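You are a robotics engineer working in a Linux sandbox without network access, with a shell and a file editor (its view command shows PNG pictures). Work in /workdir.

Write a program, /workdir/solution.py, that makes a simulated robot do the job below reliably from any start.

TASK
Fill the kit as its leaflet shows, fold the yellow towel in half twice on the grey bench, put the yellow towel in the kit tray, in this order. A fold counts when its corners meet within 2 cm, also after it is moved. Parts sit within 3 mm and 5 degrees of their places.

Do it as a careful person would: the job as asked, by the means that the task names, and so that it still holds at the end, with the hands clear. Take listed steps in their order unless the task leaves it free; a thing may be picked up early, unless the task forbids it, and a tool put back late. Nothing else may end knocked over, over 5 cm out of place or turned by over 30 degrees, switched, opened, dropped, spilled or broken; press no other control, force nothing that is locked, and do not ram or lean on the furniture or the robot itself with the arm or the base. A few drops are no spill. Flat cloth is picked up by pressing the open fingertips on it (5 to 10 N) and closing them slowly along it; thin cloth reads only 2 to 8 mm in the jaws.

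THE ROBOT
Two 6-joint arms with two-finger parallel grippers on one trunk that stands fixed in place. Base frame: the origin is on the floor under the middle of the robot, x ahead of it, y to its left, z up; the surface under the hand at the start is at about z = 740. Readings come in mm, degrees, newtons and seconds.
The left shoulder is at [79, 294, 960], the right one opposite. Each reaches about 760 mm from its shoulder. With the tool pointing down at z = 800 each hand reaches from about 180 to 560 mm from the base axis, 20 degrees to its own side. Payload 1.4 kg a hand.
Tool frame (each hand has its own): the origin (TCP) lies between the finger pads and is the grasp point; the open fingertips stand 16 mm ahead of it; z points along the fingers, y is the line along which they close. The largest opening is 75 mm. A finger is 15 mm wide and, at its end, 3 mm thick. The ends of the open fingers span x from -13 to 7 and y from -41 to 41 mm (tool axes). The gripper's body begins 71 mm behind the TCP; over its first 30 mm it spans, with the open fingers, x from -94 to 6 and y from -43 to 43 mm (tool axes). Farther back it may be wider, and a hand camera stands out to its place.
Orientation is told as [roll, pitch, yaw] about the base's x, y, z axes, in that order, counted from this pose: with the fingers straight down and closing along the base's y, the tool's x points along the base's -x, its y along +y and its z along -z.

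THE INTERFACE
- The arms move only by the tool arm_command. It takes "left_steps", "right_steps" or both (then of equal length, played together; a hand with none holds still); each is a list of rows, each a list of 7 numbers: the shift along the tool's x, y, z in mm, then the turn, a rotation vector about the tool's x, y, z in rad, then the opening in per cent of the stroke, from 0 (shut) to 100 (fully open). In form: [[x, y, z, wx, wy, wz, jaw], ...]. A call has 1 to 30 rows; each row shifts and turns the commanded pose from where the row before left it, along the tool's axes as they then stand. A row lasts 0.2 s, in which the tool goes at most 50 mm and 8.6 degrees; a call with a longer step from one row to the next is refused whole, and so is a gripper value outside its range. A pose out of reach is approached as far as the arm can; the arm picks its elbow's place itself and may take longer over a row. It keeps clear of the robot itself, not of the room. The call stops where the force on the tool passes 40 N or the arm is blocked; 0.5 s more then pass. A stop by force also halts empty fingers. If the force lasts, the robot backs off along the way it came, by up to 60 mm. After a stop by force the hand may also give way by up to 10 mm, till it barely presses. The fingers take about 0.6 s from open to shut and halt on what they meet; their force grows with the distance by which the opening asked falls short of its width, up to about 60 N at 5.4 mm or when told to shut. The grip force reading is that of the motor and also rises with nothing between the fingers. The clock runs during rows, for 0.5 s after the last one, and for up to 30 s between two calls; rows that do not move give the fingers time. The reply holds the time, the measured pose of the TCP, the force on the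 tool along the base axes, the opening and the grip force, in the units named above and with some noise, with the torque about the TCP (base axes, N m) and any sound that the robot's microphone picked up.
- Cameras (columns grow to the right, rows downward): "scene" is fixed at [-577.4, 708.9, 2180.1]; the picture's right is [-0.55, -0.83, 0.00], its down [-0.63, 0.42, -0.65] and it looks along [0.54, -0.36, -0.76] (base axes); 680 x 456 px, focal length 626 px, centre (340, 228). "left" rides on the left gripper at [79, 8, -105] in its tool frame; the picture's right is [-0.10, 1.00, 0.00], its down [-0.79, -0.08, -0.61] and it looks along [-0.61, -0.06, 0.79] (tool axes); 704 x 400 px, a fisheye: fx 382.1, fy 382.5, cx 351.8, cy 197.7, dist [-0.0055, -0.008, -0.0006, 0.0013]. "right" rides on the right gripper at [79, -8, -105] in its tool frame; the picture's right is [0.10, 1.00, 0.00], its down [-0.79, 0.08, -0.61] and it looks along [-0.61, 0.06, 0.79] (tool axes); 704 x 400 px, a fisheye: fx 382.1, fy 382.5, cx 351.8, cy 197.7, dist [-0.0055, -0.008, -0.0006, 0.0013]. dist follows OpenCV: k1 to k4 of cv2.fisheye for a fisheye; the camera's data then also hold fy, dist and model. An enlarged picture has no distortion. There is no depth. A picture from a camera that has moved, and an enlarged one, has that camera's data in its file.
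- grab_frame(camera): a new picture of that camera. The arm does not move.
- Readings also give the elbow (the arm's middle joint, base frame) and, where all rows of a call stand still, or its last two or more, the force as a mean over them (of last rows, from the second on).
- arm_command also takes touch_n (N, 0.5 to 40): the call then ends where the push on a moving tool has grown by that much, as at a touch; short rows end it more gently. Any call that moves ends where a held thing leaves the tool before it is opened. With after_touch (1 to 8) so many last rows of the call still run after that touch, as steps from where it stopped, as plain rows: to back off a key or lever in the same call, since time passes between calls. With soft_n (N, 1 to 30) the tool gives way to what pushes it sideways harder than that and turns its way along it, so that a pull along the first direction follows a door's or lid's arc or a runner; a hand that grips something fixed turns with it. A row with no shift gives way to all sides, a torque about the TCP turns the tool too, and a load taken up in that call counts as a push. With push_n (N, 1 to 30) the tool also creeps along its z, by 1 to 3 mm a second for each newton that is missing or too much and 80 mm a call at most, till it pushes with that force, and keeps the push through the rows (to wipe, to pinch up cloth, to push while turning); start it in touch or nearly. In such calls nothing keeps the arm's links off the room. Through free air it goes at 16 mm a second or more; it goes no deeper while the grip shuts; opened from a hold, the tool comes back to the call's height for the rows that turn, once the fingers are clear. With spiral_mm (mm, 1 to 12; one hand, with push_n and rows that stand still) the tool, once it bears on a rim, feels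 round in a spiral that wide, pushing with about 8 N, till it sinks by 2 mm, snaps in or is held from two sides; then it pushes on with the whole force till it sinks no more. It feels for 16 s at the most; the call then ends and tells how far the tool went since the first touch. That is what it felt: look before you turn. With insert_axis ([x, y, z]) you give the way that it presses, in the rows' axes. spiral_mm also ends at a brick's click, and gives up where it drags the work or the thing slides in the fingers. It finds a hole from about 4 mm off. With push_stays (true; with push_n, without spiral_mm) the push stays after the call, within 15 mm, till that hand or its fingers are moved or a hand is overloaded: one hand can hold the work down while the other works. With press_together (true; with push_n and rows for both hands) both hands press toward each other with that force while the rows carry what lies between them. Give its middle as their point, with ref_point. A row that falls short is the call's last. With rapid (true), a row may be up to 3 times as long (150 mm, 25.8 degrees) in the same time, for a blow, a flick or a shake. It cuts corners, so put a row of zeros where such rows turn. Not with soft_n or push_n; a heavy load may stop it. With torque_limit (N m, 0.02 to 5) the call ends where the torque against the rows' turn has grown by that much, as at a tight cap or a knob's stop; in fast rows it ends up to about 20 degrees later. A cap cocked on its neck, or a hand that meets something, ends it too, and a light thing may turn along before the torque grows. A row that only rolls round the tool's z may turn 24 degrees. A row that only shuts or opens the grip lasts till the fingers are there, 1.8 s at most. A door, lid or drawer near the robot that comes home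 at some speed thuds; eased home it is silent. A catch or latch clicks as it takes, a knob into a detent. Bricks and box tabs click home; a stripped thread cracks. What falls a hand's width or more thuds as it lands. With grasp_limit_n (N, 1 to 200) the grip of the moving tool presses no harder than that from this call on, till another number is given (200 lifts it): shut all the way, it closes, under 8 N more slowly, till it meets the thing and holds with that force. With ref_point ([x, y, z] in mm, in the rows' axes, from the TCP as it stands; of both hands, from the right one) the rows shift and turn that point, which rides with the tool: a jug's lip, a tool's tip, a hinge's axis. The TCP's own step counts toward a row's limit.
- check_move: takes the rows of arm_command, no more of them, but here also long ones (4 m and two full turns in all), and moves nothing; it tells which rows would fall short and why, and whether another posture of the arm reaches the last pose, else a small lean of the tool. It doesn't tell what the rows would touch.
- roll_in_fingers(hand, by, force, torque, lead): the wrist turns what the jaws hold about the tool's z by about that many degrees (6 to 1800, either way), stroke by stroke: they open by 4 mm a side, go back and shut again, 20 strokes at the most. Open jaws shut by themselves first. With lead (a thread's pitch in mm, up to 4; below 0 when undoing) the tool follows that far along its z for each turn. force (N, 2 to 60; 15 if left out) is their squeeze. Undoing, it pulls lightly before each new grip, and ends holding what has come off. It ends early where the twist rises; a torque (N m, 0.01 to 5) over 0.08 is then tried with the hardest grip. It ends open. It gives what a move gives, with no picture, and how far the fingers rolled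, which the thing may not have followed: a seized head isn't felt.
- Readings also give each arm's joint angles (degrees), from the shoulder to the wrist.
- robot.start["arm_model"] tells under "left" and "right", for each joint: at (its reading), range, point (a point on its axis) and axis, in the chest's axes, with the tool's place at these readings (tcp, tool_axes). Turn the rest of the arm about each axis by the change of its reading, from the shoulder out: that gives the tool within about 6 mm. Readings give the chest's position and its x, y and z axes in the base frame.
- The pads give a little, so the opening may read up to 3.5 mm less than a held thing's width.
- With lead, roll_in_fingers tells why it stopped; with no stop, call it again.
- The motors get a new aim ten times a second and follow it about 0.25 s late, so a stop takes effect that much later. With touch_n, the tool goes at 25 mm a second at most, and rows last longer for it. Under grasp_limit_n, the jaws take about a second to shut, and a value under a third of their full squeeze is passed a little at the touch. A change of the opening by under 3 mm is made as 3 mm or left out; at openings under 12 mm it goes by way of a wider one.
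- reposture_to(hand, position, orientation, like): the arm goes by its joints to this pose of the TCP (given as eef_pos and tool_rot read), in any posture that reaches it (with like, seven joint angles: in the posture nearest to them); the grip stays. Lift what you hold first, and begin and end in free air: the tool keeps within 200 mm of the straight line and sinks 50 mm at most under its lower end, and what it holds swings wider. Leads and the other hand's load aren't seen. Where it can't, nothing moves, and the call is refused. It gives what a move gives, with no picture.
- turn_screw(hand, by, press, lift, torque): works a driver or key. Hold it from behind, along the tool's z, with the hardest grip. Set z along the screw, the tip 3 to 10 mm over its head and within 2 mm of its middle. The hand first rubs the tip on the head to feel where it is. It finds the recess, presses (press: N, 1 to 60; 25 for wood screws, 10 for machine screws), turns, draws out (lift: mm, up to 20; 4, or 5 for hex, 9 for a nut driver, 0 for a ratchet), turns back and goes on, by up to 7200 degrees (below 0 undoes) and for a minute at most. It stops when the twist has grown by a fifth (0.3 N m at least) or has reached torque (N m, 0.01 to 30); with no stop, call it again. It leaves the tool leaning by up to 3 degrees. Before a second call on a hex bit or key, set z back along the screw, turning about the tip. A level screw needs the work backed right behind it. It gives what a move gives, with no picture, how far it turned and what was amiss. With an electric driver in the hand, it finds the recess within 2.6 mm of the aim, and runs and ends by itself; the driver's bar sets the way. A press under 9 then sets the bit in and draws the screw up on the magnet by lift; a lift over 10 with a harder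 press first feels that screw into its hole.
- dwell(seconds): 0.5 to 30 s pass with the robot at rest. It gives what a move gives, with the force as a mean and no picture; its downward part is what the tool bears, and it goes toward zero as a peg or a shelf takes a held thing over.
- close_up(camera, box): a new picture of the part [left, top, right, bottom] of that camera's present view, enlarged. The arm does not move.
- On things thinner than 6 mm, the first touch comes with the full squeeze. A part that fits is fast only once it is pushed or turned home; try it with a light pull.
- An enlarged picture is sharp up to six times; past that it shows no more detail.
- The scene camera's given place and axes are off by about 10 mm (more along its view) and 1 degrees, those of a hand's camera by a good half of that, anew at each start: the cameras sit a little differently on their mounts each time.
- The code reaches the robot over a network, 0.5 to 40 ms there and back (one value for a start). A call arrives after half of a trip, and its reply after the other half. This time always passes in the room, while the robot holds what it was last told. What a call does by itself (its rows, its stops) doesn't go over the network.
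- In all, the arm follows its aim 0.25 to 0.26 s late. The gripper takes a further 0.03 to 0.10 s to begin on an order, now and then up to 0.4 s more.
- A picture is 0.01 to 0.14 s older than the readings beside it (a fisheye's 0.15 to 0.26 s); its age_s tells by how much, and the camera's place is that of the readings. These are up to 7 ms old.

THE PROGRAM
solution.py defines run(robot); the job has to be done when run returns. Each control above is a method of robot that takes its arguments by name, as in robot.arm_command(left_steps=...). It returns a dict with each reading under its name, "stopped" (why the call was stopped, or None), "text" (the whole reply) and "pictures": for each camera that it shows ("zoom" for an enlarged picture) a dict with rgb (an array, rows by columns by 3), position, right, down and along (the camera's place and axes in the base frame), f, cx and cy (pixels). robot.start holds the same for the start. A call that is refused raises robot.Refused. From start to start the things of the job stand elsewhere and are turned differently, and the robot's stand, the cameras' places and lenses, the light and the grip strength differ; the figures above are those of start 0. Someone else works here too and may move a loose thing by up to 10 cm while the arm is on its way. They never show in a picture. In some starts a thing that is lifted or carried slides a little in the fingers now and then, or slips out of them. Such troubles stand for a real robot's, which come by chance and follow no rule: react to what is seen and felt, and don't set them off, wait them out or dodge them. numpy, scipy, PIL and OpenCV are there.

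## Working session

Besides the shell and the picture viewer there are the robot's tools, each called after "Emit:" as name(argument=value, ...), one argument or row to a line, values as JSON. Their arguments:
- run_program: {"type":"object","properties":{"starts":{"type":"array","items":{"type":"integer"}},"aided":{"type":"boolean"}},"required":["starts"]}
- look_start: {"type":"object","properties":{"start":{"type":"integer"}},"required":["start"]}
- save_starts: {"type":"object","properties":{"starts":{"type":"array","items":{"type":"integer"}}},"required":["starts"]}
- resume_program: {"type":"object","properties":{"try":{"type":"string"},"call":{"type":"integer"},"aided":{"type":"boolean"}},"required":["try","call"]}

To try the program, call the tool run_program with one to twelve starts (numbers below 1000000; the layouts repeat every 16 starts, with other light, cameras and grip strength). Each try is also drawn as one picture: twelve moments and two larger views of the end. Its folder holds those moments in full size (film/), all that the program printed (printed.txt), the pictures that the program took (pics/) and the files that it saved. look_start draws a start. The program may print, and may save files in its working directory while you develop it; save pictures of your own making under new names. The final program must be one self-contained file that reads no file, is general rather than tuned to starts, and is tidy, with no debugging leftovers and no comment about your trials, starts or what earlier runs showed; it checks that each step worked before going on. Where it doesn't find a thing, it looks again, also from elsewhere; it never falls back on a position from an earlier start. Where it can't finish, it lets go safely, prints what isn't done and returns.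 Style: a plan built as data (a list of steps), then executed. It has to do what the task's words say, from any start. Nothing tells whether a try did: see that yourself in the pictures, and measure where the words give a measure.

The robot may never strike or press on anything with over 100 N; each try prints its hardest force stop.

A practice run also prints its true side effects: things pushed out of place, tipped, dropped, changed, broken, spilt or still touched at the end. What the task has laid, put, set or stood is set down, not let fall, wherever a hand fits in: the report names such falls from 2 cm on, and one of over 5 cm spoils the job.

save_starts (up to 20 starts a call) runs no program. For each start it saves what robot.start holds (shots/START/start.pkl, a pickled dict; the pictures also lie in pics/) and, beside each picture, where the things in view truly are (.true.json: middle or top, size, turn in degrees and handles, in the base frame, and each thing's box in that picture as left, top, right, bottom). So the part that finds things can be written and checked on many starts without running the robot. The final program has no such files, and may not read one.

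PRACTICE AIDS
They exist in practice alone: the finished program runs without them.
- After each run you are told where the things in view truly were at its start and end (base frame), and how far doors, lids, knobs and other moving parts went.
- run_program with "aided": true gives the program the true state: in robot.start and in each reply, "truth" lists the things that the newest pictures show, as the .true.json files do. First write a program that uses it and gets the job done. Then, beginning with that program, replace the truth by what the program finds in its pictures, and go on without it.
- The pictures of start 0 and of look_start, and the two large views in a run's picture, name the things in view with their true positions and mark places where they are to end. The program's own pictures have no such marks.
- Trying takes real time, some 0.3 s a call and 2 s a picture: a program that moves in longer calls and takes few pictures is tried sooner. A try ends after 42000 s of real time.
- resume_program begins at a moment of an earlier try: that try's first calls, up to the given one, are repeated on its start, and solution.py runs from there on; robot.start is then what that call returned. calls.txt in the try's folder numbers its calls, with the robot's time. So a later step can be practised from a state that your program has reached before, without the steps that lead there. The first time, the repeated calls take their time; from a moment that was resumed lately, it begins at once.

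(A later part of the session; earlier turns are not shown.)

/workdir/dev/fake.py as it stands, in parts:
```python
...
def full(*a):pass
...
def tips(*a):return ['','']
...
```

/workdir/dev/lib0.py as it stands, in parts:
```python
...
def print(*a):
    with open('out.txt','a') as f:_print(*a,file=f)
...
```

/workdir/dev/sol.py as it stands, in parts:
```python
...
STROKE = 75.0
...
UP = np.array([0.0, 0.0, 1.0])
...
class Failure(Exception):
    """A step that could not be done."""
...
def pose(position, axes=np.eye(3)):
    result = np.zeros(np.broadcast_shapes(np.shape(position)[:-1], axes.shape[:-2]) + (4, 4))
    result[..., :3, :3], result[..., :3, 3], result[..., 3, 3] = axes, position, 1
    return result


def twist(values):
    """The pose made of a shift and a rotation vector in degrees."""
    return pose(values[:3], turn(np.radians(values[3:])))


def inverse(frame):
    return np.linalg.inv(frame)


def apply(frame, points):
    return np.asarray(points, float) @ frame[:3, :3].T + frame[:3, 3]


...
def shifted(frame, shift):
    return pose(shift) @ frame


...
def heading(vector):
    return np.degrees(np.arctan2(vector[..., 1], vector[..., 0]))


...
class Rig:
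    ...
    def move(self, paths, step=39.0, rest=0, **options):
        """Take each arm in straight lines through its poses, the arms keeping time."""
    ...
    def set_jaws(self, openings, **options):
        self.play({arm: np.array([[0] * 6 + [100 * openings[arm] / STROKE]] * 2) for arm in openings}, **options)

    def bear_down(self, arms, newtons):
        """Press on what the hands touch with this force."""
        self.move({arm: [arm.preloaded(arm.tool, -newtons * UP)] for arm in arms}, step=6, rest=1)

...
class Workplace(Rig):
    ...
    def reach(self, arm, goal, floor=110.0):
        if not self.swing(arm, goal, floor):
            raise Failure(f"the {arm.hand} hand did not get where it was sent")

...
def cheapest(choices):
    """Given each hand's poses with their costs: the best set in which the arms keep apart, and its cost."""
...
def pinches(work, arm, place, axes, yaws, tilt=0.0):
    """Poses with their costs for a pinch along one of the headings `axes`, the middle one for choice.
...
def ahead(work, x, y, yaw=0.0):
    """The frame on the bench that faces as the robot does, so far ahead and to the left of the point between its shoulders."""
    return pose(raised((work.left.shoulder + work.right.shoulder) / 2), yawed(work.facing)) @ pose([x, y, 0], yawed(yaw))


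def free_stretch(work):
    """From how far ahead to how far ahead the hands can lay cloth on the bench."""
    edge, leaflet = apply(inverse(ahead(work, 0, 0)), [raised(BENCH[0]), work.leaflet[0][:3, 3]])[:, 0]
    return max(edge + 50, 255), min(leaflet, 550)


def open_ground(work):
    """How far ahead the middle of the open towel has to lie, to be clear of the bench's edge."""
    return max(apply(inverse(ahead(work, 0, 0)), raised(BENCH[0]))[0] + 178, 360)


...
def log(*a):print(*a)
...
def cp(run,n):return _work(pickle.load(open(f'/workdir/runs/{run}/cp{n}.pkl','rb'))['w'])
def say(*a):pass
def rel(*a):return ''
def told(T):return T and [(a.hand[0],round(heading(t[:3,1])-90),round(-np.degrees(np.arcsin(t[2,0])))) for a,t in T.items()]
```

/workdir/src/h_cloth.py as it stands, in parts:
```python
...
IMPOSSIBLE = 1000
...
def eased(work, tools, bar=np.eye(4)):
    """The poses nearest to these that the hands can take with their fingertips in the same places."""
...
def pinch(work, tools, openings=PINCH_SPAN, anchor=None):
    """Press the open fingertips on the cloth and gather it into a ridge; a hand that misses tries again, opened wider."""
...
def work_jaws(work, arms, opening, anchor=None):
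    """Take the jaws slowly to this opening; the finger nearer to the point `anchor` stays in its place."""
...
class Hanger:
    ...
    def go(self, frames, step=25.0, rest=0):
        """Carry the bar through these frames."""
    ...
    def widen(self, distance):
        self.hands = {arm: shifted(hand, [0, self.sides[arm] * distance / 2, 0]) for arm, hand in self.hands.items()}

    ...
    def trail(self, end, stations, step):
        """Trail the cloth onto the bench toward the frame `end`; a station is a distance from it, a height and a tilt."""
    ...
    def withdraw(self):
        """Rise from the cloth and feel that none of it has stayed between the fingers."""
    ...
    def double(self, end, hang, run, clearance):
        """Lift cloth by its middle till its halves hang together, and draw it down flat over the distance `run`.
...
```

```bash
cd /workdir/dev && cat > q6.py <<'EOF'
exec(open('sol.py').read());exec(open('fake.py').read())
import sys,time
for s in sys.argv[1].split(','):
    run='134_start'+s;n=[int(l.split(':')[0]) for l in open(f'../runs/{run}/out.txt') if 'CP next 11' in l][0]
    w=cp(run,n);print(run,open_ground(w),free_stretch(w),apply(inverse(ahead(w,0,0)),apply(w.tray,[0,114,0])))
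    for ang,dy in itertools.product((-20,-30,-40),(0,30)):
        frame=ahead(w,open_ground(w)/2+185,dy,ang);crease=frame@pose([-78,0,0]);yaw=heading(frame[:3,0]);o=[]
        for tl,tr in ((0,0),(0,20),(0,30),(-15,20),(-15,30),(-25,10)):
            ch={w.left:pinches(w,w.left,apply(crease,[-14,0,45]),yaw+90,yaw,tl),w.right:pinches(w,w.right,apply(crease,[105,0,20]),yaw+90,yaw,tr)}
            ch[w.left]=shifted(ch[w.left][0],-35*UP),ch[w.left][1]
            t,c=cheapest(ch);o.append((round(c),*[x[2] for x in told(t)]))
        print(ang,dy,o)
EOF
python3 q6.py 1,10,7
```

```text
134_start1 360 (255, 550) [ 347.5 -185.     0. ]
-20 0 [(86, 51, -3), (64, 30, -20), (48, 9, 0), (23, 9, 0), (21, 6, 0), (23, 8, 0)]
-20 30 [(109, 54, 3), (64, 33, -17), (46, 9, 0), (23, 9, 0), (21, 6, 0), (22, 8, 0)]
-30 0 [(68, 45, -9), (63, 27, -22), (43, 15, 0), (22, 9, 0), (21, 6, 0), (22, 8, 0)]
-30 30 [(70, 54, 0), (63, 27, -22), (43, 15, 0), (22, 9, 0), (21, 6, 0), (22, 8, 0)]
-40 0 [(67, 36, -18), (62, 27, -20), (43, 15, 0), (24, 9, 0), (23, 6, 0), (25, 8, 0)]
-40 30 [(69, 42, -12), (62, 27, -20), (45, 15, 0), (26, 9, 0), (25, 6, 0), (27, 8, 0)]
134_start10 360 (255, 550) [ 379.7 -282.3    0. ]
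-20 0 [(105, 48, -3), (65, 30, -20), (50, 15, 0), (24, 9, 0), (22, 6, 0), (24, 8, 0)]
-20 30 [(1099, 30, 18), (65, 33, -17), (46, 12, 0), (24, 9, 0), (22, 6, 0), (23, 8, 0)]
-30 0 [(69, 48, -6), (64, 27, -22), (44, 15, 0), (23, 9, 0), (22, 6, 0), (23, 8, 0)]
-30 30 [(72, 54, 0), (64, 30, -17), (44, 15, 0), (23, 9, 0), (22, 6, 0), (23, 8, 0)]
-40 0 [(67, 36, -15), (61, 27, -20), (44, 15, 0), (25, 9, 0), (23, 6, 0), (25, 8, 0)]
-40 30 [(70, 45, -9), (62, 24, -22), (44, 9, -10), (26, 9, 0), (25, 6, 0), (27, 8, 0)]
134_start7 412.73986182384186 (np.float64(284.73986182384186), 550) [ 437.2 -181.7    0. ]
-20 0 [(1098, 27, 15), (65, 36, -14), (44, 15, 0), (23, 9, 0), (22, 6, 0), (23, 8, 0)]
-20 30 [(1098, 27, 15), (65, 39, -11), (44, 15, 0), (23, 9, 0), (22, 6, 0), (23, 8, 0)]
-30 0 [(85, 54, 0), (63, 30, -17), (43, 15, 0), (23, 9, 0), (21, 6, 0), (22, 8, 0)]
-30 30 [(1098, 27, 15), (63, 30, -17), (43, 15, 0), (23, 9, 0), (21, 6, 0), (23, 8, 0)]
-40 0 [(69, 48, -6), (61, 24, -22), (43, 9, -10), (25, 9, 0), (24, 6, 0), (26, 8, 0)]
-40 30 [(111, 54, 3), (62, 24, -22), (42, 9, -13), (27, 9, 0), (25, 6, 0), (27, 8, 0)]
```

```bash
cd /workdir && cp -r src src_c16 && ./ed <<'EOF'
h=F('h')
h.sub('''        """Lay out cloth that hangs''','''        beyond = end''','''        """Lay out cloth that hangs that far down over the distance `run`, and smooth out the pinched ridges.

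        The hands come down toward the cloth, so that a drooping corner is not tucked under, and then draw it flat.
        """
''')
h.sub('''        stations = [(run, hang + 30)''','''        self.go([end @ pose(45 * UP)], 12)''','''        stations = [(run, hang + 30), (run - 30, hang - 10), (0.8 * hang, 0.75 * hang), (0.48 * hang, 0.45 * hang), (20, 55)]
        self.trail(end, [(min(x, run), z, 0) for x, z in stations], 25)
        self.widen(-16)
        self.go([end @ pose([30, 0, 36]), end @ pose([60, 0, 3])], 7)
        self.work.bear_down(self.hands, 4)
        work_jaws(self.work, self.hands, STROKE, apply(end, [hang, 0, 0]))
        say(self.work, 'open')
        self.work.move({arm: [shifted(arm.aim, end[:3, :3] @ [-62, 9 * side, 0])] for arm, side in self.sides.items()}, 7, 1)
        self.work.move({arm: [shifted(arm.tool, 40 * UP)] for arm in self.hands}, 10)
        say(self.work, 'drawn')
''')
h.rep('''        self.go([end @ pose(45 * UP)], 12)
''','')
h.rep('def double(self, end, hang, run, clearance):','def double(self, end, hang, run, clearance, tilt):')
h.sub('''        self.trail(end, [(run, hang + clearance, 0)''','''        self.withdraw()


def pat''','''        stations = [(run, hang + clearance, 0), (run - 25, hang + clearance / 2 - 6, 0), (hang + 5, hang - 22, 0.1),
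                    (0.75 * hang, 0.67 * hang, 0.3), (0.55 * hang, 0.42 * hang, 0.55), (42, 26, 0.9), (0, 9, 1)]
        self.trail(end, np.array(stations) * [1, 1, tilt], 15)
        self.work.set_jaws({arm: 18 for arm in self.hands})
        self.go([end @ twist([-35, 0, 35, 0, -tilt, 0])], 12)
''')
i=F('i')
i.rep('depth / 2 - 20, 225, 12)','depth / 2 - 20, 225, 12, 40)')
i.sub('''    tools, cost = cheapest({left: pinches(work, left, apply(crease, [-14''','''    full(work, right)
    work_jaws''','''    tools, cost = cheapest({left: pinches(work, left, apply(crease, [-14, 0, 17]), yaw + 90, yaw),
                            right: pinches(work, right, apply(crease, [width - 52, 0, 17]), yaw + 90, yaw, 27)})
    log('F2', round(cost), told(tools))
    if cost >= IMPOSSIBLE:
        raise Failure("the doubled towel cannot be reached")
    bite, *lift = (shifted(tools[left], crease[:3, :3] @ shift) for shift in ([30, 0, -17], [20, 0, 33], [0, 0, 48]))
    pinch(work, {left: bite})
    work.move({left: lift}, step=8)
    log('tent', tips(work, frame)[0], rel(frame))
    right.jaw = 56
    work.reach(right, eased(work, {right: shifted(tools[right], 85 * UP - 80 * crease[:3, 1])})[right], 120)
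    work.move({right: [shifted(tools[right], 50 * UP), tools[right]]}, step=12, rest=1)
''')
i.rep('depth / 2 - 26, 225, 18)','depth / 2 - 26, 225, 18, 25)')
EOF
./go.sh 'fails=3,snaps={13:"hung laid"}' && sed -n '/def lay_out/,/^def pat/p' src/h_cloth.py && cd dev && python3 r3.py 10,1,7 && python3 r2.py 10 | sed -n '/^tent/,/^crease/p'
```

```text
    def lay_out(self, end, hang, run):
        """Lay out cloth that hangs that far down over the distance `run`, and smooth out the pinched ridges.

        The hands come down toward the cloth, so that a drooping corner is not tucked under, and then draw it flat.
        """
        beyond = end @ pose([-30, 0, 0])
        tools = {arm: beyond @ hand for arm, hand in self.hands.items()}
        tools, cost = cheapest({arm: pinches(self.work, arm, raised(apply(tool, FINGERTIP * UP)),
                                             heading(tool[:3, 1]) + np.arange(-60, 61, 10), heading(tool[:3, 1]) - 90)
                                for arm, tool in tools.items()})
        log('release', round(cost), told(tools))
        self.hands = {arm: inverse(beyond) @ tool for arm, tool in tools.items()}
        stations = [(run, hang + 30), (run - 30, hang - 10), (0.8 * hang, 0.75 * hang), (0.48 * hang, 0.45 * hang), (20, 55)]
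        self.trail(end, [(min(x, run), z, 0) for x, z in stations], 25)
        self.widen(-16)
        self.go([end @ pose([30, 0, 36]), end @ pose([60, 0, 3])], 7)
        self.work.bear_down(self.hands, 4)
        work_jaws(self.work, self.hands, STROKE, apply(end, [hang, 0, 0]))
        say(self.work, 'open')
        self.work.move({arm: [shifted(arm.aim, end[:3, :3] @ [-62, 9 * side, 0])] for arm, side in self.sides.items()}, 7, 1)
        self.work.move({arm: [shifted(arm.tool, 40 * UP)] for arm in self.hands}, 10)
        say(self.work, 'drawn')
        self.withdraw()

    def double(self, end, hang, run, clearance, tilt):
        """Lift cloth by its middle till its halves hang together, and draw it down flat over the distance `run`.

        The ends brush the bench for a long way first, so that no corner is tucked under.
        """
        self.go([at_height(self.frame, z) for z in (60, hang + clearance + 12)], 15)
        stations = [(run, hang + clearance, 0), (run - 25, hang + clearance / 2 - 6, 0), (hang + 5, hang - 22, 0.1),
                    (0.75 * hang, 0.67 * hang, 0.3), (0.55 * hang, 0.42 * hang, 0.55), (42, 26, 0.9), (0, 9, 1)]
        self.trail(end, np.array(stations) * [1, 1, tilt], 15)
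        self.work.set_jaws({arm: 18 for arm in self.hands})
        self.go([end @ twist([-35, 0, 35, 0, -tilt, 0])], 12)
        self.withdraw()


def pat(work, corner, sweep=False):
134_start10 360 (255, 550)
pinch ('r', 50, np.float64(0.4), np.float64(0.4), 4) ('l', 50, np.float64(0.5), np.float64(0.5), 4)
F1 [('r', -270, 0), ('l', -270, 0)] ['', ''] 
-- hung
-- laid
-- free
F2 52 [('l', -20, 15), ('r', -20, 0)]
pinch ('l', 58, np.float64(0.2), np.float64(0.2), 4)
tent  
ridge 4 ['', ''] 
-- hung
-- laid
-- free
55(12,10) 48(12,10) 42(12,10) 37(12,10) 33(12,10) 30(12,10) 28(3,10) 21(3,10) 20(1,10) 17(1,10) 16(1,10) 18(1,10) 21(2,10) 21(2,10)
21(2,10) 21(2,10) 21(2,10) 21(2,10) 21(2,10) 21(2,10) 21(2,10) 21(2,10) 21(2,10) 21(2,10) 21(2,10) 21(2,10) 21(2,10) 21(2,10)
24(1,10) 35(1,10) 46(1,10) 44(1,10) 45(1,10) 45(1,10) 45(1,10) 45(1,10) 46(1,10) 46(1,10) 46(1,10)
134_start1 360 (255, 550)
pinch ('r', 50, np.float64(0.4), np.float64(0.4), 4) ('l', 50, np.float64(0.5), np.float64(0.5), 4)
F1 [('r', 90, 0), ('l', 90, 0)] ['', ''] 
-- hung
-- laid
-- free
F2 50 [('l', -20, 15), ('r', -20, 0)]
pinch ('l', 58, np.float64(0.2), np.float64(0.2), 4)
tent  
ridge 4 ['', ''] 
-- hung
-- laid
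-- free
53(12,10) 46(12,10) 39(12,10) 34(12,10) 29(12,10) 26(12,10) 24(12,10) 21(3,10) 20(1,10) 17(1,10) 16(1,10) 18(1,10) 21(2,10) 21(2,10)
21(2,10) 21(2,10) 21(2,10) 21(2,10) 21(2,10) 21(2,10) 21(2,10) 21(2,10) 21(2,10) 21(2,10) 21(2,10) 21(2,10) 21(2,10) 21(2,10)
24(1,10) 35(1,10) 46(1,10) 44(1,10) 45(1,10) 45(1,10) 46(1,10) 46(1,10) 46(1,10) 46(1,10) 46(1,10)
134_start7 412.73986182384186 (np.float64(284.73986182384186), 550)
pinch ('r', 50, np.float64(0.4), np.float64(0.4), 4) ('l', 50, np.float64(0.5), np.float64(0.5), 4)
F1 [('r', 89, 0), ('l', 89, 0)] ['', ''] 
-- hung
-- laid
-- free
F2 51 [('l', -21, 15), ('r', -21, 0)]
pinch ('l', 58, np.float64(0.2), np.float64(0.2), 4)
tent  
ridge 4 ['', ''] 
-- hung
-- laid
-- free
59(12,10) 52(12,10) 46(12,10) 41(12,10) 37(12,10) 34(12,10) 29(3,10) 21(3,10) 19(1,10) 17(1,10) 16(1,10) 18(1,10) 21(2,10) 21(2,10)
21(2,10) 21(2,10) 21(2,10) 21(2,10) 21(2,10) 21(2,10) 21(2,10) 21(2,10) 21(2,10) 21(2,10) 21(2,10) 21(2,10) 21(2,10) 21(2,10)
24(1,10) 34(1,10) 46(1,10) 44(1,10) 45(1,10) 45(1,10) 45(1,10) 46(1,10) 46(1,10) 46(1,10) 46(1,10)
tent  
23 apart 63 | [-100  209   68] (-20, 15) sl 58 rm 10 | [-17  94  98] (-20, -1) sl 16 rm 10
14 apart 16 | [-100  209   68] (-20, 15) sl 58 rm 10 | [ 10 168  12] (-20, 0) sl 55 rm 10
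14 apart 21 | [-100  209   68] (-20, 15) sl 58 rm 10 | [ 10 168  12] (-20, 0) sl 59 rm 10
ridge 4 ['', ''] 
11 apart 24 | [-100  210  175] (-20, 15) sl 36 rm 10 | [ 13 167 175] (-20, 0) sl 58 rm 10
13 apart 45 | [ 53 307 157] (-34, 15) sl 30 rm 10 | [151 239 156] (-35, 0) sl 6 rm 4
-- hung
23 apart 45 | [-75 122   9] (-34, 15) sl 33 rm 10 | [22 51 10] (-34, 0) sl 18 rm 4
-- laid
2 apart 47 | [-75 122   9] (-34, 15) sl 55 rm 10 | [22 51 10] (-34, 0) sl 50 rm 9
4 apart 40 | [-96  92  33] (-34, 14) sl 42 rm 10 | [ 3 23 37] (-33, 0) sl 41 rm 10
6 apart 30 | [-132  120  111] (-34, 15) sl 43 rm 10 | [ 40  -1 108] (-34, 0) sl 45 rm 10
2 apart 43 | [-132  120  111] (-34, 15) sl 45 rm 10 | [ 40  -1 108] (-34, 0) sl 55 rm 10
-- free
crease 48.70051833888684 [('left', -36, 23), ('right', -35, 0)]
```

Emit:
run_program(
  starts=[0,1,3,4,6,7,10,11,12,13,14,15],
  aided=true,
)

```text
start 0: the program ran to its end; ended at 1482 s after 605 calls; force stops 0; side effects: none; picture: runs/136_start0/film.png
truly, at the start (base frame, mm): red plum stamp middle [372.0, -189.0, 760.0], turned 6.0 degrees; blue wave stamp middle [398.0, -303.0, 760.0], turned 167.0 degrees; green pine stamp middle [606.0, -168.0, 760.0], turned 37.0 degrees; purple iris stamp middle [316.0, -292.0, 760.0], turned 147.0 degrees; red ink jar middle [464.0, -340.0, 760.0], turned 137.0 degrees; blue ink jar middle [444.0, -231.0, 760.0], turned 59.0 degrees; green ink jar middle [509.0, -223.0, 760.0], turned 87.0 degrees; yellow towel middle [476.0, 320.0, 761.0], its own corners [[503.0, 335.0, 741.0], [512.0, 238.0, 748.0], [498.0, 262.0, 789.0], [377.0, 364.0, 741.0]], 28% lying open; grey bench top [585.0, 180.0, 740.0], turned 90.0 degrees; kit tray top [499.0, -5.0, 745.0], turned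 90.0 degrees; kit tray middle [445.0, -5.0, 753.0], turned -90.0 degrees
truly, at the end (base frame, mm): red plum stamp middle [310.0, 70.0, 765.0], turned -89.0 degrees; blue wave stamp middle [311.0, 18.0, 765.0], turned -89.0 degrees; green pine stamp middle [311.0, -34.0, 765.0], turned -89.0 degrees; purple iris stamp middle [310.0, -86.0, 765.0], turned -89.0 degrees; red ink jar middle [361.0, 57.0, 765.0], turned 148.0 degrees; blue ink jar middle [362.0, -7.0, 765.0], turned -33.0 degrees; green ink jar middle [361.0, -72.0, 765.0], turned 104.0 degrees; yellow towel middle [483.0, -14.0, 753.0], its own corners [[553.0, 69.0, 746.0], [552.0, 72.0, 747.0], [558.0, 70.0, 747.0], [577.0, 13.0, 751.0]], 26% lying open; grey bench top [585.0, 180.0, 740.0], turned 90.0 degrees; kit tray top [500.0, -6.0, 745.0], turned 91.0 degrees

start 1: the program ran to its end; ended at 1208 s after 517 calls; force stops 0; side effects: none; picture: runs/136_start1/film.png
truly, at the start (base frame, mm): red plum stamp middle [551.0, -199.0, 760.0], turned -67.0 degrees; blue wave stamp middle [334.0, -167.0, 760.0], turned 156.0 degrees; green pine stamp middle [480.0, -362.0, 760.0], turned -59.0 degrees; purple iris stamp middle [310.0, -283.0, 760.0], turned 82.0 degrees; red ink jar middle [302.0, -226.0, 760.0], turned -63.0 degrees; blue ink jar middle [540.0, -277.0, 760.0], turned -150.0 degrees; green ink jar middle [447.0, -282.0, 760.0], turned 86.0 degrees; yellow towel middle [399.0, 375.0, 759.0], its own corners [[425.0, 394.0, 741.0], [435.0, 286.0, 743.0], [425.0, 311.0, 793.0], [273.0, 464.0, 741.0]], 28% lying open; grey bench top [535.0, 180.0, 740.0], turned 90.0 degrees; kit tray top [449.0, -5.0, 745.0], turned 90.0 degrees; kit tray middle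 [395.0, -5.0, 753.0], turned -90.0 degrees
truly, at the end (base frame, mm): red plum stamp middle [265.0, -234.0, 765.0], turned -91.0 degrees; blue wave stamp middle [264.0, -286.0, 765.0], turned -91.0 degrees; green pine stamp middle [263.0, -338.0, 765.0], turned -91.0 degrees; purple iris stamp middle [260.0, -391.0, 765.0], turned -91.0 degrees; red ink jar middle [316.0, -250.0, 765.0], turned -132.0 degrees; blue ink jar middle [313.0, -314.0, 765.0], turned 101.0 degrees; green ink jar middle [311.0, -378.0, 765.0], turned 97.0 degrees; yellow towel middle [409.0, -43.0, 747.0], its own corners [[509.0, -24.0, 741.0], [504.0, -21.0, 743.0], [519.0, -7.0, 741.0], [513.0, -14.0, 744.0]], 26% lying open; grey bench top [535.0, 180.0, 740.0], turned 90.0 degrees; kit tray top [452.0, -318.0, 745.0], turned 89.0 degrees; kit tray middle [398.0, -316.0, 753.0], turned -91.0 degrees; kit leaflet middle [724.0, -20.0, 873.0], turned -85.0 degrees

start 3: the program ran to its end; ended at 1897 s after 719 calls; force stops 0; side effects: none; picture: runs/136_start3/film.png
truly, at the start (base frame, mm): red plum stamp middle [469.0, -462.0, 760.0], turned 153.0 degrees; blue wave stamp middle [343.0, -427.0, 760.0], turned -110.0 degrees; green pine stamp middle [434.0, -355.0, 760.0], turned -116.0 degrees; purple iris stamp middle [275.0, -371.0, 760.0], turned -157.0 degrees; red ink jar middle [602.0, -404.0, 760.0], turned 125.0 degrees; blue ink jar middle [350.0, -339.0, 760.0], turned 105.0 degrees; green ink jar middle [608.0, -285.0, 760.0], turned 156.0 degrees; yellow towel middle [365.0, 190.0, 760.0], its own corners [[384.0, 218.0, 741.0], [400.0, 116.0, 745.0], [392.0, 127.0, 783.0], [249.0, 248.0, 741.0]], 27% lying open; grey bench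 top [535.0, 30.0, 740.0], turned 90.0 degrees; kit tray top [449.0, -155.0, 745.0], turned 90.0 degrees; kit tray middle [395.0, -155.0, 753.0], turned -90.0 degrees
truly, at the end (base frame, mm): red plum stamp middle [264.0, -319.0, 765.0], turned -90.0 degrees; blue wave stamp middle [264.0, -371.0, 765.0], turned -90.0 degrees; green pine stamp middle [263.0, -423.0, 765.0], turned -90.0 degrees; purple iris stamp middle [262.0, -475.0, 765.0], turned -90.0 degrees; red ink jar middle [315.0, -334.0, 765.0], turned -99.0 degrees; blue ink jar middle [314.0, -397.0, 765.0], turned -151.0 degrees; green ink jar middle [313.0, -461.0, 765.0], turned -87.0 degrees; yellow towel middle [368.0, 51.0, 746.0], its own corners [[487.0, 143.0, 748.0], [378.0, -102.0, 761.0], [360.0, -108.0, 741.0], [489.0, 138.0, 742.0]], 43% lying open; grey bench top [535.0, 30.0, 740.0], turned 90.0 degrees; kit tray top [453.0, -398.0, 745.0], turned 90.0 degrees; kit leaflet middle [741.0, -22.0, 873.0], turned -97.0 degrees; kit tray middle [399.0, -398.0, 753.0], turned -90.0 degrees

start 4: the program ran to its end; ended at 1590 s after 610 calls; force stops 0; side effects: none; picture: runs/136_start4/film.png
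truly, at the start (base frame, mm): red plum stamp middle [222.0, -255.0, 760.0], turned -29.0 degrees; blue wave stamp middle [512.0, -288.0, 760.0], turned -136.0 degrees; green pine stamp middle [409.0, -389.0, 760.0], turned -167.0 degrees; purple iris stamp middle [223.0, -311.0, 760.0], turned 173.0 degrees; red ink jar middle [353.0, -318.0, 760.0], turned -147.0 degrees; blue ink jar middle [319.0, -389.0, 760.0], turned -154.0 degrees; green ink jar middle [565.0, -317.0, 760.0], turned -4.0 degrees; yellow towel middle [437.0, 305.0, 761.0], its own corners [[471.0, 307.0, 741.0], [433.0, 221.0, 749.0], [431.0, 230.0, 781.0], [374.0, 445.0, 741.0]], 29% lying open; grey bench top [535.0, 80.0, 740.0], turned 90.0 degrees; kit tray top [449.0, -105.0, 745.0], turned 90.0 degrees; kit tray middle [395.0, -105.0, 753.0], turned -90.0 degrees
truly, at the end (base frame, mm): red plum stamp middle [265.0, -311.0, 765.0], turned -92.0 degrees; blue wave stamp middle [265.0, -364.0, 765.0], turned -92.0 degrees; green pine stamp middle [264.0, -415.0, 765.0], turned -91.0 degrees; purple iris stamp middle [263.0, -467.0, 765.0], turned -91.0 degrees; red ink jar middle [316.0, -326.0, 765.0], turned 137.0 degrees; blue ink jar middle [315.0, -390.0, 765.0], turned 161.0 degrees; green ink jar middle [314.0, -455.0, 765.0], turned 71.0 degrees; yellow towel middle [516.0, 8.0, 745.0], its own corners [[572.0, -123.0, 750.0], [428.0, -186.0, 746.0], [343.0, 124.0, 748.0], [619.0, 169.0, 741.0]], 75% lying open; grey bench top [535.0, 80.0, 740.0], turned 90.0 degrees; kit tray top [455.0, -392.0, 745.0], turned 89.0 degrees; kit leaflet middle [736.0, -17.0, 873.0], turned -90.0 degrees; kit tray middle [401.0, -391.0, 753.0], turned -91.0 degrees

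start 6: the program ran to its end; ended at 1678 s after 659 calls; force stops 0; side effects: none; picture: runs/136_start6/film.png
truly, at the start (base frame, mm): red plum stamp middle [323.0, -384.0, 760.0], turned 69.0 degrees; blue wave stamp middle [600.0, -374.0, 760.0], turned -72.0 degrees; green pine stamp middle [373.0, -404.0, 760.0], turned 176.0 degrees; purple iris stamp middle [329.0, -480.0, 760.0], turned 167.0 degrees; red ink jar middle [482.0, -445.0, 760.0], turned 16.0 degrees; blue ink jar middle [387.0, -516.0, 760.0], turned 17.0 degrees; green ink jar middle [554.0, -443.0, 760.0], turned 67.0 degrees; yellow towel middle [415.0, 136.0, 760.0], its own corners [[443.0, 154.0, 741.0], [408.0, 50.0, 752.0], [431.0, 61.0, 792.0], [341.0, 261.0, 741.0]], 26% lying open; grey bench top [585.0, -20.0, 740.0], turned 90.0 degrees; kit tray top [499.0, -205.0, 745.0], turned 90.0 degrees; kit tray middle [445.0, -205.0, 753.0], turned -90.0 degrees
truly, at the end (base frame, mm): red plum stamp middle [309.0, -130.0, 765.0], turned -90.0 degrees; blue wave stamp middle [309.0, -182.0, 765.0], turned -89.0 degrees; green pine stamp middle [309.0, -234.0, 765.0], turned -90.0 degrees; purple iris stamp middle [309.0, -287.0, 765.0], turned -90.0 degrees; red ink jar middle [360.0, -144.0, 765.0], turned -59.0 degrees; blue ink jar middle [360.0, -208.0, 765.0], turned -15.0 degrees; green ink jar middle [360.0, -272.0, 765.0], turned -172.0 degrees; yellow towel middle [494.0, -211.0, 751.0], its own corners [[570.0, -138.0, 746.0], [560.0, -133.0, 747.0], [568.0, -129.0, 749.0], [562.0, -131.0, 751.0]], 25% lying open; grey bench top [585.0, -20.0, 740.0], turned 90.0 degrees; kit tray top [499.0, -207.0, 745.0], turned 90.0 degrees

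start 7: the program ran to its end; ended at 794 s after 375 calls; force stops 0; side effects: none; picture: runs/136_start7/film.png
truly, at the start (base frame, mm): red plum stamp middle [451.0, -370.0, 760.0], turned 154.0 degrees; blue wave stamp middle [568.0, -199.0, 760.0], turned -55.0 degrees; green pine stamp middle [654.0, -255.0, 760.0], turned 27.0 degrees; purple iris stamp middle [410.0, -156.0, 760.0], turned -72.0 degrees; red ink jar middle [733.0, -232.0, 760.0], turned -146.0 degrees; blue ink jar middle [547.0, -281.0, 760.0], turned 126.0 degrees; green ink jar middle [435.0, -262.0, 760.0], turned 105.0 degrees; yellow towel middle [435.0, 380.0, 759.0], its own corners [[459.0, 392.0, 741.0], [424.0, 289.0, 741.0], [448.0, 324.0, 782.0], [360.0, 477.0, 741.0]], 24% lying open; grey bench top [635.0, 180.0, 740.0], turned 90.0 degrees; kit tray top [549.0, -5.0, 745.0], turned 90.0 degrees; kit tray middle [495.0, -5.0, 753.0], turned -90.0 degrees
truly, at the end (base frame, mm): red plum stamp middle [353.0, 68.0, 765.0], turned -88.0 degrees; blue wave stamp middle [354.0, 16.0, 765.0], turned -89.0 degrees; green pine stamp middle [355.0, -36.0, 765.0], turned -88.0 degrees; purple iris stamp middle [357.0, -88.0, 765.0], turned -88.0 degrees; red ink jar middle [404.0, 55.0, 765.0], turned -136.0 degrees; blue ink jar middle [406.0, -9.0, 765.0], turned 173.0 degrees; green ink jar middle [408.0, -73.0, 765.0], turned -158.0 degrees; yellow towel middle [534.0, -11.0, 752.0], its own corners [[607.0, 65.0, 746.0], [602.0, 68.0, 752.0], [603.0, 68.0, 754.0], [602.0, 67.0, 755.0]], 26% lying open; grey bench top [635.0, 180.0, 740.0], turned 90.0 degrees; kit tray top [545.0, -5.0, 745.0], turned 91.0 degrees

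start 10: the program ran to its end; ended at 1686 s after 694 calls; force stops 0; side effects: none; picture: runs/136_start10/film.png
truly, at the start (base frame, mm): red plum stamp middle [310.0, -403.0, 760.0], turned -28.0 degrees; blue wave stamp middle [598.0, -376.0, 760.0], turned -109.0 degrees; green pine stamp middle [544.0, -471.0, 760.0], turned -115.0 degrees; purple iris stamp middle [427.0, -497.0, 760.0], turned 57.0 degrees; red ink jar middle [487.0, -341.0, 760.0], turned 179.0 degrees; blue ink jar middle [467.0, -406.0, 760.0], turned -47.0 degrees; green ink jar middle [683.0, -385.0, 760.0], turned 134.0 degrees; yellow towel middle [446.0, 258.0, 761.0], its own corners [[474.0, 273.0, 741.0], [459.0, 171.0, 755.0], [434.0, 174.0, 765.0], [379.0, 389.0, 741.0]], 27% lying open; grey bench top [585.0, 30.0, 740.0], turned 90.0 degrees; kit tray top [499.0, -155.0, 745.0], turned 90.0 degrees; kit tray middle [445.0, -155.0, 753.0], turned -90.0 degrees
truly, at the end (base frame, mm): red plum stamp middle [312.0, -316.0, 765.0], turned -90.0 degrees; blue wave stamp middle [312.0, -368.0, 765.0], turned -90.0 degrees; green pine stamp middle [312.0, -420.0, 765.0], turned -90.0 degrees; purple iris stamp middle [312.0, -473.0, 765.0], turned -90.0 degrees; red ink jar middle [363.0, -331.0, 765.0], turned 164.0 degrees; blue ink jar middle [363.0, -396.0, 765.0], turned -31.0 degrees; green ink jar middle [363.0, -459.0, 765.0], turned 118.0 degrees; yellow towel middle [496.0, 36.0, 744.0], its own corners [[621.0, -104.0, 741.0], [383.0, -149.0, 741.0], [332.0, 178.0, 741.0], [604.0, 216.0, 744.0]], 83% lying open; grey bench top [585.0, 30.0, 740.0], turned 90.0 degrees; kit tray top [502.0, -396.0, 745.0], turned 90.0 degrees; kit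 leaflet middle [728.0, -120.0, 873.0], turned -89.0 degrees; kit tray middle [448.0, -396.0, 753.0], turned -90.0 degrees

start 11: the program ran to its end; ended at 1916 s after 759 calls; force stops 0; side effects: none; picture: runs/136_start11/film.png
truly, at the start (base frame, mm): red plum stamp middle [572.0, -308.0, 760.0], turned -174.0 degrees; blue wave stamp middle [640.0, -223.0, 760.0], turned 39.0 degrees; green pine stamp middle [423.0, -368.0, 760.0], turned 5.0 degrees; purple iris stamp middle [440.0, -276.0, 760.0], turned 77.0 degrees; red ink jar middle [359.0, -236.0, 760.0], turned 89.0 degrees; blue ink jar middle [669.0, -369.0, 760.0], turned 170.0 degrees; green ink jar middle [510.0, -262.0, 760.0], turned -135.0 degrees; yellow towel middle [484.0, 264.0, 761.0], its own corners [[507.0, 295.0, 741.0], [512.0, 177.0, 745.0], [497.0, 196.0, 800.0], [373.0, 349.0, 741.0]], 26% lying open; grey bench top [635.0, 130.0, 740.0], turned 90.0 degrees; kit tray top [549.0, -55.0, 745.0], turned 90.0 degrees; kit tray middle [495.0, -55.0, 753.0], turned -90.0 degrees
truly, at the end (base frame, mm): red plum stamp middle [362.0, -290.0, 765.0], turned -90.0 degrees; blue wave stamp middle [362.0, -342.0, 765.0], turned -90.0 degrees; green pine stamp middle [361.0, -394.0, 765.0], turned -90.0 degrees; purple iris stamp middle [360.0, -446.0, 765.0], turned -90.0 degrees; red ink jar middle [413.0, -305.0, 765.0], turned 40.0 degrees; blue ink jar middle [413.0, -368.0, 765.0], turned -177.0 degrees; green ink jar middle [411.0, -432.0, 765.0], turned 174.0 degrees; yellow towel middle [533.0, -363.0, 752.0], its own corners [[602.0, -322.0, 746.0], [595.0, -306.0, 746.0], [609.0, -263.0, 753.0], [605.0, -265.0, 754.0]], 29% lying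 open; grey bench top [635.0, 130.0, 740.0], turned 90.0 degrees; kit tray top [551.0, -370.0, 745.0], turned 90.0 degrees; kit leaflet middle [816.0, -100.0, 873.0], turned -90.0 degrees; kit tray middle [497.0, -369.0, 753.0], turned -90.0 degrees

start 12: the program ran to its end; ended at 1875 s after 727 calls; force stops 0; side effects: none; picture: runs/136_start12/film.png
truly, at the start (base frame, mm): red plum stamp middle [544.0, -384.0, 760.0], turned -145.0 degrees; blue wave stamp middle [236.0, -366.0, 760.0], turned -152.0 degrees; green pine stamp middle [437.0, -390.0, 760.0], turned 10.0 degrees; purple iris stamp middle [486.0, -334.0, 760.0], turned -20.0 degrees; red ink jar middle [313.0, -261.0, 760.0], turned 162.0 degrees; blue ink jar middle [334.0, -370.0, 760.0], turned -70.0 degrees; green ink jar middle [480.0, -277.0, 760.0], turned 2.0 degrees; yellow towel middle [368.0, 324.0, 759.0], its own corners [[394.0, 341.0, 741.0], [380.0, 239.0, 746.0], [397.0, 271.0, 793.0], [275.0, 432.0, 741.0]], 26% lying open; grey bench top [535.0, 80.0, 740.0], turned 90.0 degrees; kit tray top [449.0, -105.0, 745.0], turned 90.0 degrees; kit tray middle [395.0, -105.0, 753.0], turned -90.0 degrees
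truly, at the end (base frame, mm): red plum stamp middle [264.0, -318.0, 765.0], turned -91.0 degrees; blue wave stamp middle [263.0, -371.0, 765.0], turned -91.0 degrees; green pine stamp middle [263.0, -423.0, 765.0], turned -91.0 degrees; purple iris stamp middle [262.0, -475.0, 765.0], turned -91.0 degrees; red ink jar middle [315.0, -334.0, 765.0], turned 101.0 degrees; blue ink jar middle [313.0, -398.0, 765.0], turned -27.0 degrees; green ink jar middle [312.0, -462.0, 765.0], turned -59.0 degrees; yellow towel middle [385.0, 60.0, 743.0], its own corners [[262.0, 193.0, 743.0], [504.0, 251.0, 741.0], [567.0, -74.0, 741.0], [264.0, -111.0, 742.0]], 92% lying open; grey bench top [535.0, 80.0, 740.0], turned 90.0 degrees; kit tray top [453.0, -400.0, 745.0], turned 89.0 degrees; kit tray middle [399.0, -399.0, 753.0], turned -91.0 degrees; kit leaflet middle [728.0, -167.0, 873.0], turned -96.0 degrees

start 13: the program ran to its end; ended at 1922 s after 750 calls; force stops 0; side effects: none; picture: runs/136_start13/film.png
truly, at the start (base frame, mm): red plum stamp middle [718.0, -157.0, 760.0], turned -113.0 degrees; blue wave stamp middle [350.0, -208.0, 760.0], turned 11.0 degrees; green pine stamp middle [687.0, -241.0, 760.0], turned -31.0 degrees; purple iris stamp middle [463.0, -267.0, 760.0], turned -54.0 degrees; red ink jar middle [565.0, -260.0, 760.0], turned 40.0 degrees; blue ink jar middle [496.0, -368.0, 760.0], turned 31.0 degrees; green ink jar middle [362.0, -284.0, 760.0], turned -12.0 degrees; yellow towel middle [428.0, 282.0, 761.0], its own corners [[457.0, 287.0, 741.0], [433.0, 188.0, 755.0], [425.0, 210.0, 794.0], [332.0, 401.0, 741.0]], 28% lying open; grey bench top [585.0, 130.0, 740.0], turned 90.0 degrees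; kit tray top [499.0, -55.0, 745.0], turned 90.0 degrees; kit tray middle [445.0, -55.0, 753.0], turned -90.0 degrees
truly, at the end (base frame, mm): red plum stamp middle [315.0, -287.0, 765.0], turned -91.0 degrees; blue wave stamp middle [315.0, -339.0, 765.0], turned -91.0 degrees; green pine stamp middle [314.0, -391.0, 765.0], turned -90.0 degrees; purple iris stamp middle [313.0, -444.0, 765.0], turned -91.0 degrees; red ink jar middle [367.0, -302.0, 765.0], turned 147.0 degrees; blue ink jar middle [365.0, -365.0, 765.0], turned 58.0 degrees; green ink jar middle [363.0, -430.0, 765.0], turned 31.0 degrees; yellow towel middle [392.0, 40.0, 743.0], its own corners [[257.0, 216.0, 741.0], [550.0, 199.0, 742.0], [528.0, -131.0, 741.0], [257.0, -114.0, 748.0]], 90% lying open; grey bench top [585.0, 130.0, 740.0], turned 90.0 degrees; kit tray top [504.0, -367.0, 745.0], turned 89.0 degrees; kit tray middle [450.0, -367.0, 753.0], turned -91.0 degrees; kit leaflet middle [816.0, 95.0, 873.0], turned -89.0 degrees

start 14: the program ran to its end; ended at 1923 s after 738 calls; force stops 0; side effects: none; picture: runs/136_start14/film.png
truly, at the start (base frame, mm): red plum stamp middle [508.0, -364.0, 760.0], turned 20.0 degrees; blue wave stamp middle [716.0, -202.0, 760.0], turned -113.0 degrees; green pine stamp middle [366.0, -326.0, 760.0], turned -123.0 degrees; purple iris stamp middle [332.0, -246.0, 760.0], turned 19.0 degrees; red ink jar middle [454.0, -298.0, 760.0], turned 61.0 degrees; blue ink jar middle [425.0, -220.0, 760.0], turned 34.0 degrees; green ink jar middle [284.0, -323.0, 760.0], turned 16.0 degrees; yellow towel middle [472.0, 237.0, 761.0], its own corners [[501.0, 253.0, 742.0], [480.0, 156.0, 746.0], [487.0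, 171.0, 790.0], [400.0, 325.0, 741.0]], 25% lying open; grey bench top [585.0, 130.0, 740.0], turned 90.0 degrees; kit tray top [499.0, -55.0, 745.0], turned 90.0 degrees; kit tray middle [445.0, -55.0, 753.0], turned -90.0 degrees
truly, at the end (base frame, mm): red plum stamp middle [313.0, -286.0, 765.0], turned -91.0 degrees; blue wave stamp middle [313.0, -338.0, 765.0], turned -91.0 degrees; green pine stamp middle [312.0, -390.0, 765.0], turned -91.0 degrees; purple iris stamp middle [310.0, -443.0, 765.0], turned -92.0 degrees; red ink jar middle [364.0, -302.0, 765.0], turned 150.0 degrees; blue ink jar middle [362.0, -365.0, 765.0], turned 48.0 degrees; green ink jar middle [361.0, -429.0, 765.0], turned -62.0 degrees; yellow towel middle [402.0, 55.0, 743.0], its own corners [[544.0, -107.0, 746.0], [273.0, -106.0, 749.0], [270.0, 223.0, 741.0], [544.0, 208.0, 751.0]], 85% lying open; grey bench top [585.0, 130.0, 740.0], turned 90.0 degrees; kit tray top [502.0, -367.0, 745.0], turned 89.0 degrees; kit tray middle [448.0, -366.0, 753.0], turned -91.0 degrees; kit leaflet middle [743.0, 60.0, 873.0], turned -88.0 degrees

start 15: the program ran to its end; ended at 1139 s after 478 calls; force stops 0; side effects: none; picture: runs/136_start15/film.png
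truly, at the start (base frame, mm): red plum stamp middle [614.0, -334.0, 760.0], turned -79.0 degrees; blue wave stamp middle [350.0, -277.0, 760.0], turned 97.0 degrees; green pine stamp middle [711.0, -236.0, 760.0], turned -129.0 degrees; purple iris stamp middle [368.0, -354.0, 760.0], turned -96.0 degrees; red ink jar middle [537.0, -265.0, 760.0], turned 67.0 degrees; blue ink jar middle [427.0, -309.0, 760.0], turned 27.0 degrees; green ink jar middle [475.0, -469.0, 760.0], turned 50.0 degrees; yellow towel middle [439.0, 262.0, 761.0], its own corners [[463.0, 266.0, 741.0], [458.0, 172.0, 743.0], [462.0, 208.0, 787.0], [337.0, 334.0, 741.0]], 27% lying open; grey bench top [635.0, 80.0, 740.0], turned 90.0 degrees; kit tray top [549.0, -105.0, 745.0], turned 90.0 degrees; kit tray middle [495.0, -105.0, 753.0], turned -90.0 degrees
truly, at the end (base frame, mm): red plum stamp middle [361.0, -29.0, 765.0], turned -91.0 degrees; blue wave stamp middle [360.0, -81.0, 765.0], turned -91.0 degrees; green pine stamp middle [360.0, -133.0, 765.0], turned -91.0 degrees; purple iris stamp middle [361.0, -186.0, 765.0], turned -91.0 degrees; red ink jar middle [412.0, -44.0, 765.0], turned 97.0 degrees; blue ink jar middle [411.0, -108.0, 765.0], turned 101.0 degrees; green ink jar middle [410.0, -173.0, 765.0], turned 34.0 degrees; yellow towel middle [542.0, -132.0, 751.0], its own corners [[618.0, -56.0, 746.0], [601.0, -81.0, 750.0], [621.0, -60.0, 747.0], [619.0, -61.0, 753.0]], 25% lying open; grey bench top [635.0, 80.0, 740.0], turned 90.0 degrees; kit tray top [551.0, -108.0, 745.0], turned 90.0 degrees
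```

```bash
cd /workdir && python3 sm.py ^136
```

```text
136_start0 .27 T .34 T .51 H245 .47 x H209 .46 H261 .45 H275 .34 H276 <<353:towel does not lie open yet>> .45 H224 .54 H272 .61 x H221 .75 H212 .91 H228 .97 F1@522(167x318/4 e3,10) F2@549(161x162/8 e37) TRAY@586(161x171/16 e3,59) t2448
136_start1 .28 T .4 H195 .54 H254 .69 x H251 .87 H252 .89 H245 .78 H248 <<355:towel does not lie open yet>> .81 H239 Rb .78 x H249 .93 F1@440(152x336/5 e10,11) F2@467(167x158/8 e19) <<488:did not catch the folded towel>> F2@494(164x159/7 e21) <<515:did not catch the folded towel>> t1837
136_start10 .28 T .57 H222 .67 H249 .96 F1@310(155x335/4 e1,7) F2@337(174x170/15 e53) <<341:the towel's corners do not meet>> .28 T .45 H240 .42 H242 .31 T .38 H269 .32 T .59 H297 <<506:towel does not lie open yet>> .6 x H253 .83 H243 .85 H261 .92 H240 .85 H250 .82 H239 .9 H251 <<693:towel does not lie open yet>> t2631
136_start11 .26 T .66 H237 .76 x H247 .76 H243 .91 H249 .99 F1@352(153x337/9 e9,13) F2@380(174x160/15 e32) <<383:the towel's corners do not meet>> .26 T .24 T .32 H182 .31 T .36 H232 .9 x H221 .92 H235 <<554:towel does not lie open yet>> .89 H235 .87 x H251 .75 H246 .87 H245 .96 F1@692(157x335/4 e3,18) F2@719(172x156/9 e15) TRAY@755(189x156/11 e60) <<758:tray the towel has come unfolded>> t3082
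136_start12 .26 T .56 H239 .8 H193 .82 x H236 .77 H220 .82 H236 .8 H252 <<353:towel does not lie open yet>> .55 H140 .62 H179 .73 x H223 .82 H239 .86 H249 .84 H246 .84 H244 <<544:towel does not lie open yet>> .92 H240 .85 H239 .79 H236 .78 H239 .89 H232 .85 H233 .95 H218 <<726:towel does not lie open yet>> t2959
136_start13 .26 T .41 T .49 H182 .44 H184 .8 H227 .77 H231 Rb <<353:not get where they were sent>> .87 x H231 .85 H218 .95 x H251 .71 H251 .85 H246 .87 H249 .86 x H257 <<558:towel does not lie open yet>> .81 x H253 .79 H246 .95 H239 .87 H257 .8 H247 .92 H253 .81 H240 <<749:towel does not lie open yet>> t3064
136_start14 .24 T .53 H249 .68 H237 .9 H253 .89 H254 .87 x H256 .82 H239 <<368:towel does not lie open yet>> .91 H243 .89 H275 .34 H227 .7 H231 .93 H233 .92 x H248 .77 H243 <<556:towel does not lie open yet>> .92 H247 .84 H215 .9 H239 .86 H250 .87 H251 .86 H247 .9 H262 <<737:towel does not lie open yet>> t3028
136_start15 .25 T .58 H228 .86 H250 .82 H244 .85 H253 .81 H247 .77 H249 <<369:towel does not lie open yet>> .96 F1@396(154x328/10 e4,29) F2@423(162x156/6 e32) TRAY@459(164x162/8 e30) t1618
136_start3 .24 T .37 H165 .32 H322 .59 H240 .81 H240 .87 H232 .76 H235 <<399:towel does not lie open yet>> .81 H243 .76 H244 .74 H239 .83 H237 .82 H236 .81 H247 .87 H234 <<576:towel does not lie open yet>> .74 H243 .9 H230 .91 H247 .76 H234 .9 F1@700(160x319/6 e9,27) <<715:fingers did not catch the cloth>> t2864
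136_start4 .29 T .54 H258 .72 H240 .86 H263 .92 H254 .94 H282 .36 H123 <<342:towel does not lie open yet>> .47 H242 .38 H190 .84 Rb R R <<410:not get where they were sent>> .43 H314 .44 H204 .79 H232 .85 H253 .82 H268 .9 H255 .81 x H253 <<609:towel does not lie open yet>> t2533
136_start6 .25 T .77 H243 .81 H238 .94 H241 .9 x H266 .82 H247 .87 H249 <<362:towel does not lie open yet>> .96 H244 .82 H254 .75 H246 .93 H247 .9 x H270 .76 H255 .88 H242 <<548:towel does not lie open yet>> .97 F1@577(157x333/3 e2,8) F2@604(169x158/8 e14) TRAY@640(160x157/5 e12) t2498
136_start7 .23 T .58 H234 .89 H242 .96 F1@290(156x336/4 e4,4) F2@317(168x159/6 e11) TRAY@354(160x158/9 e10) t1010
```

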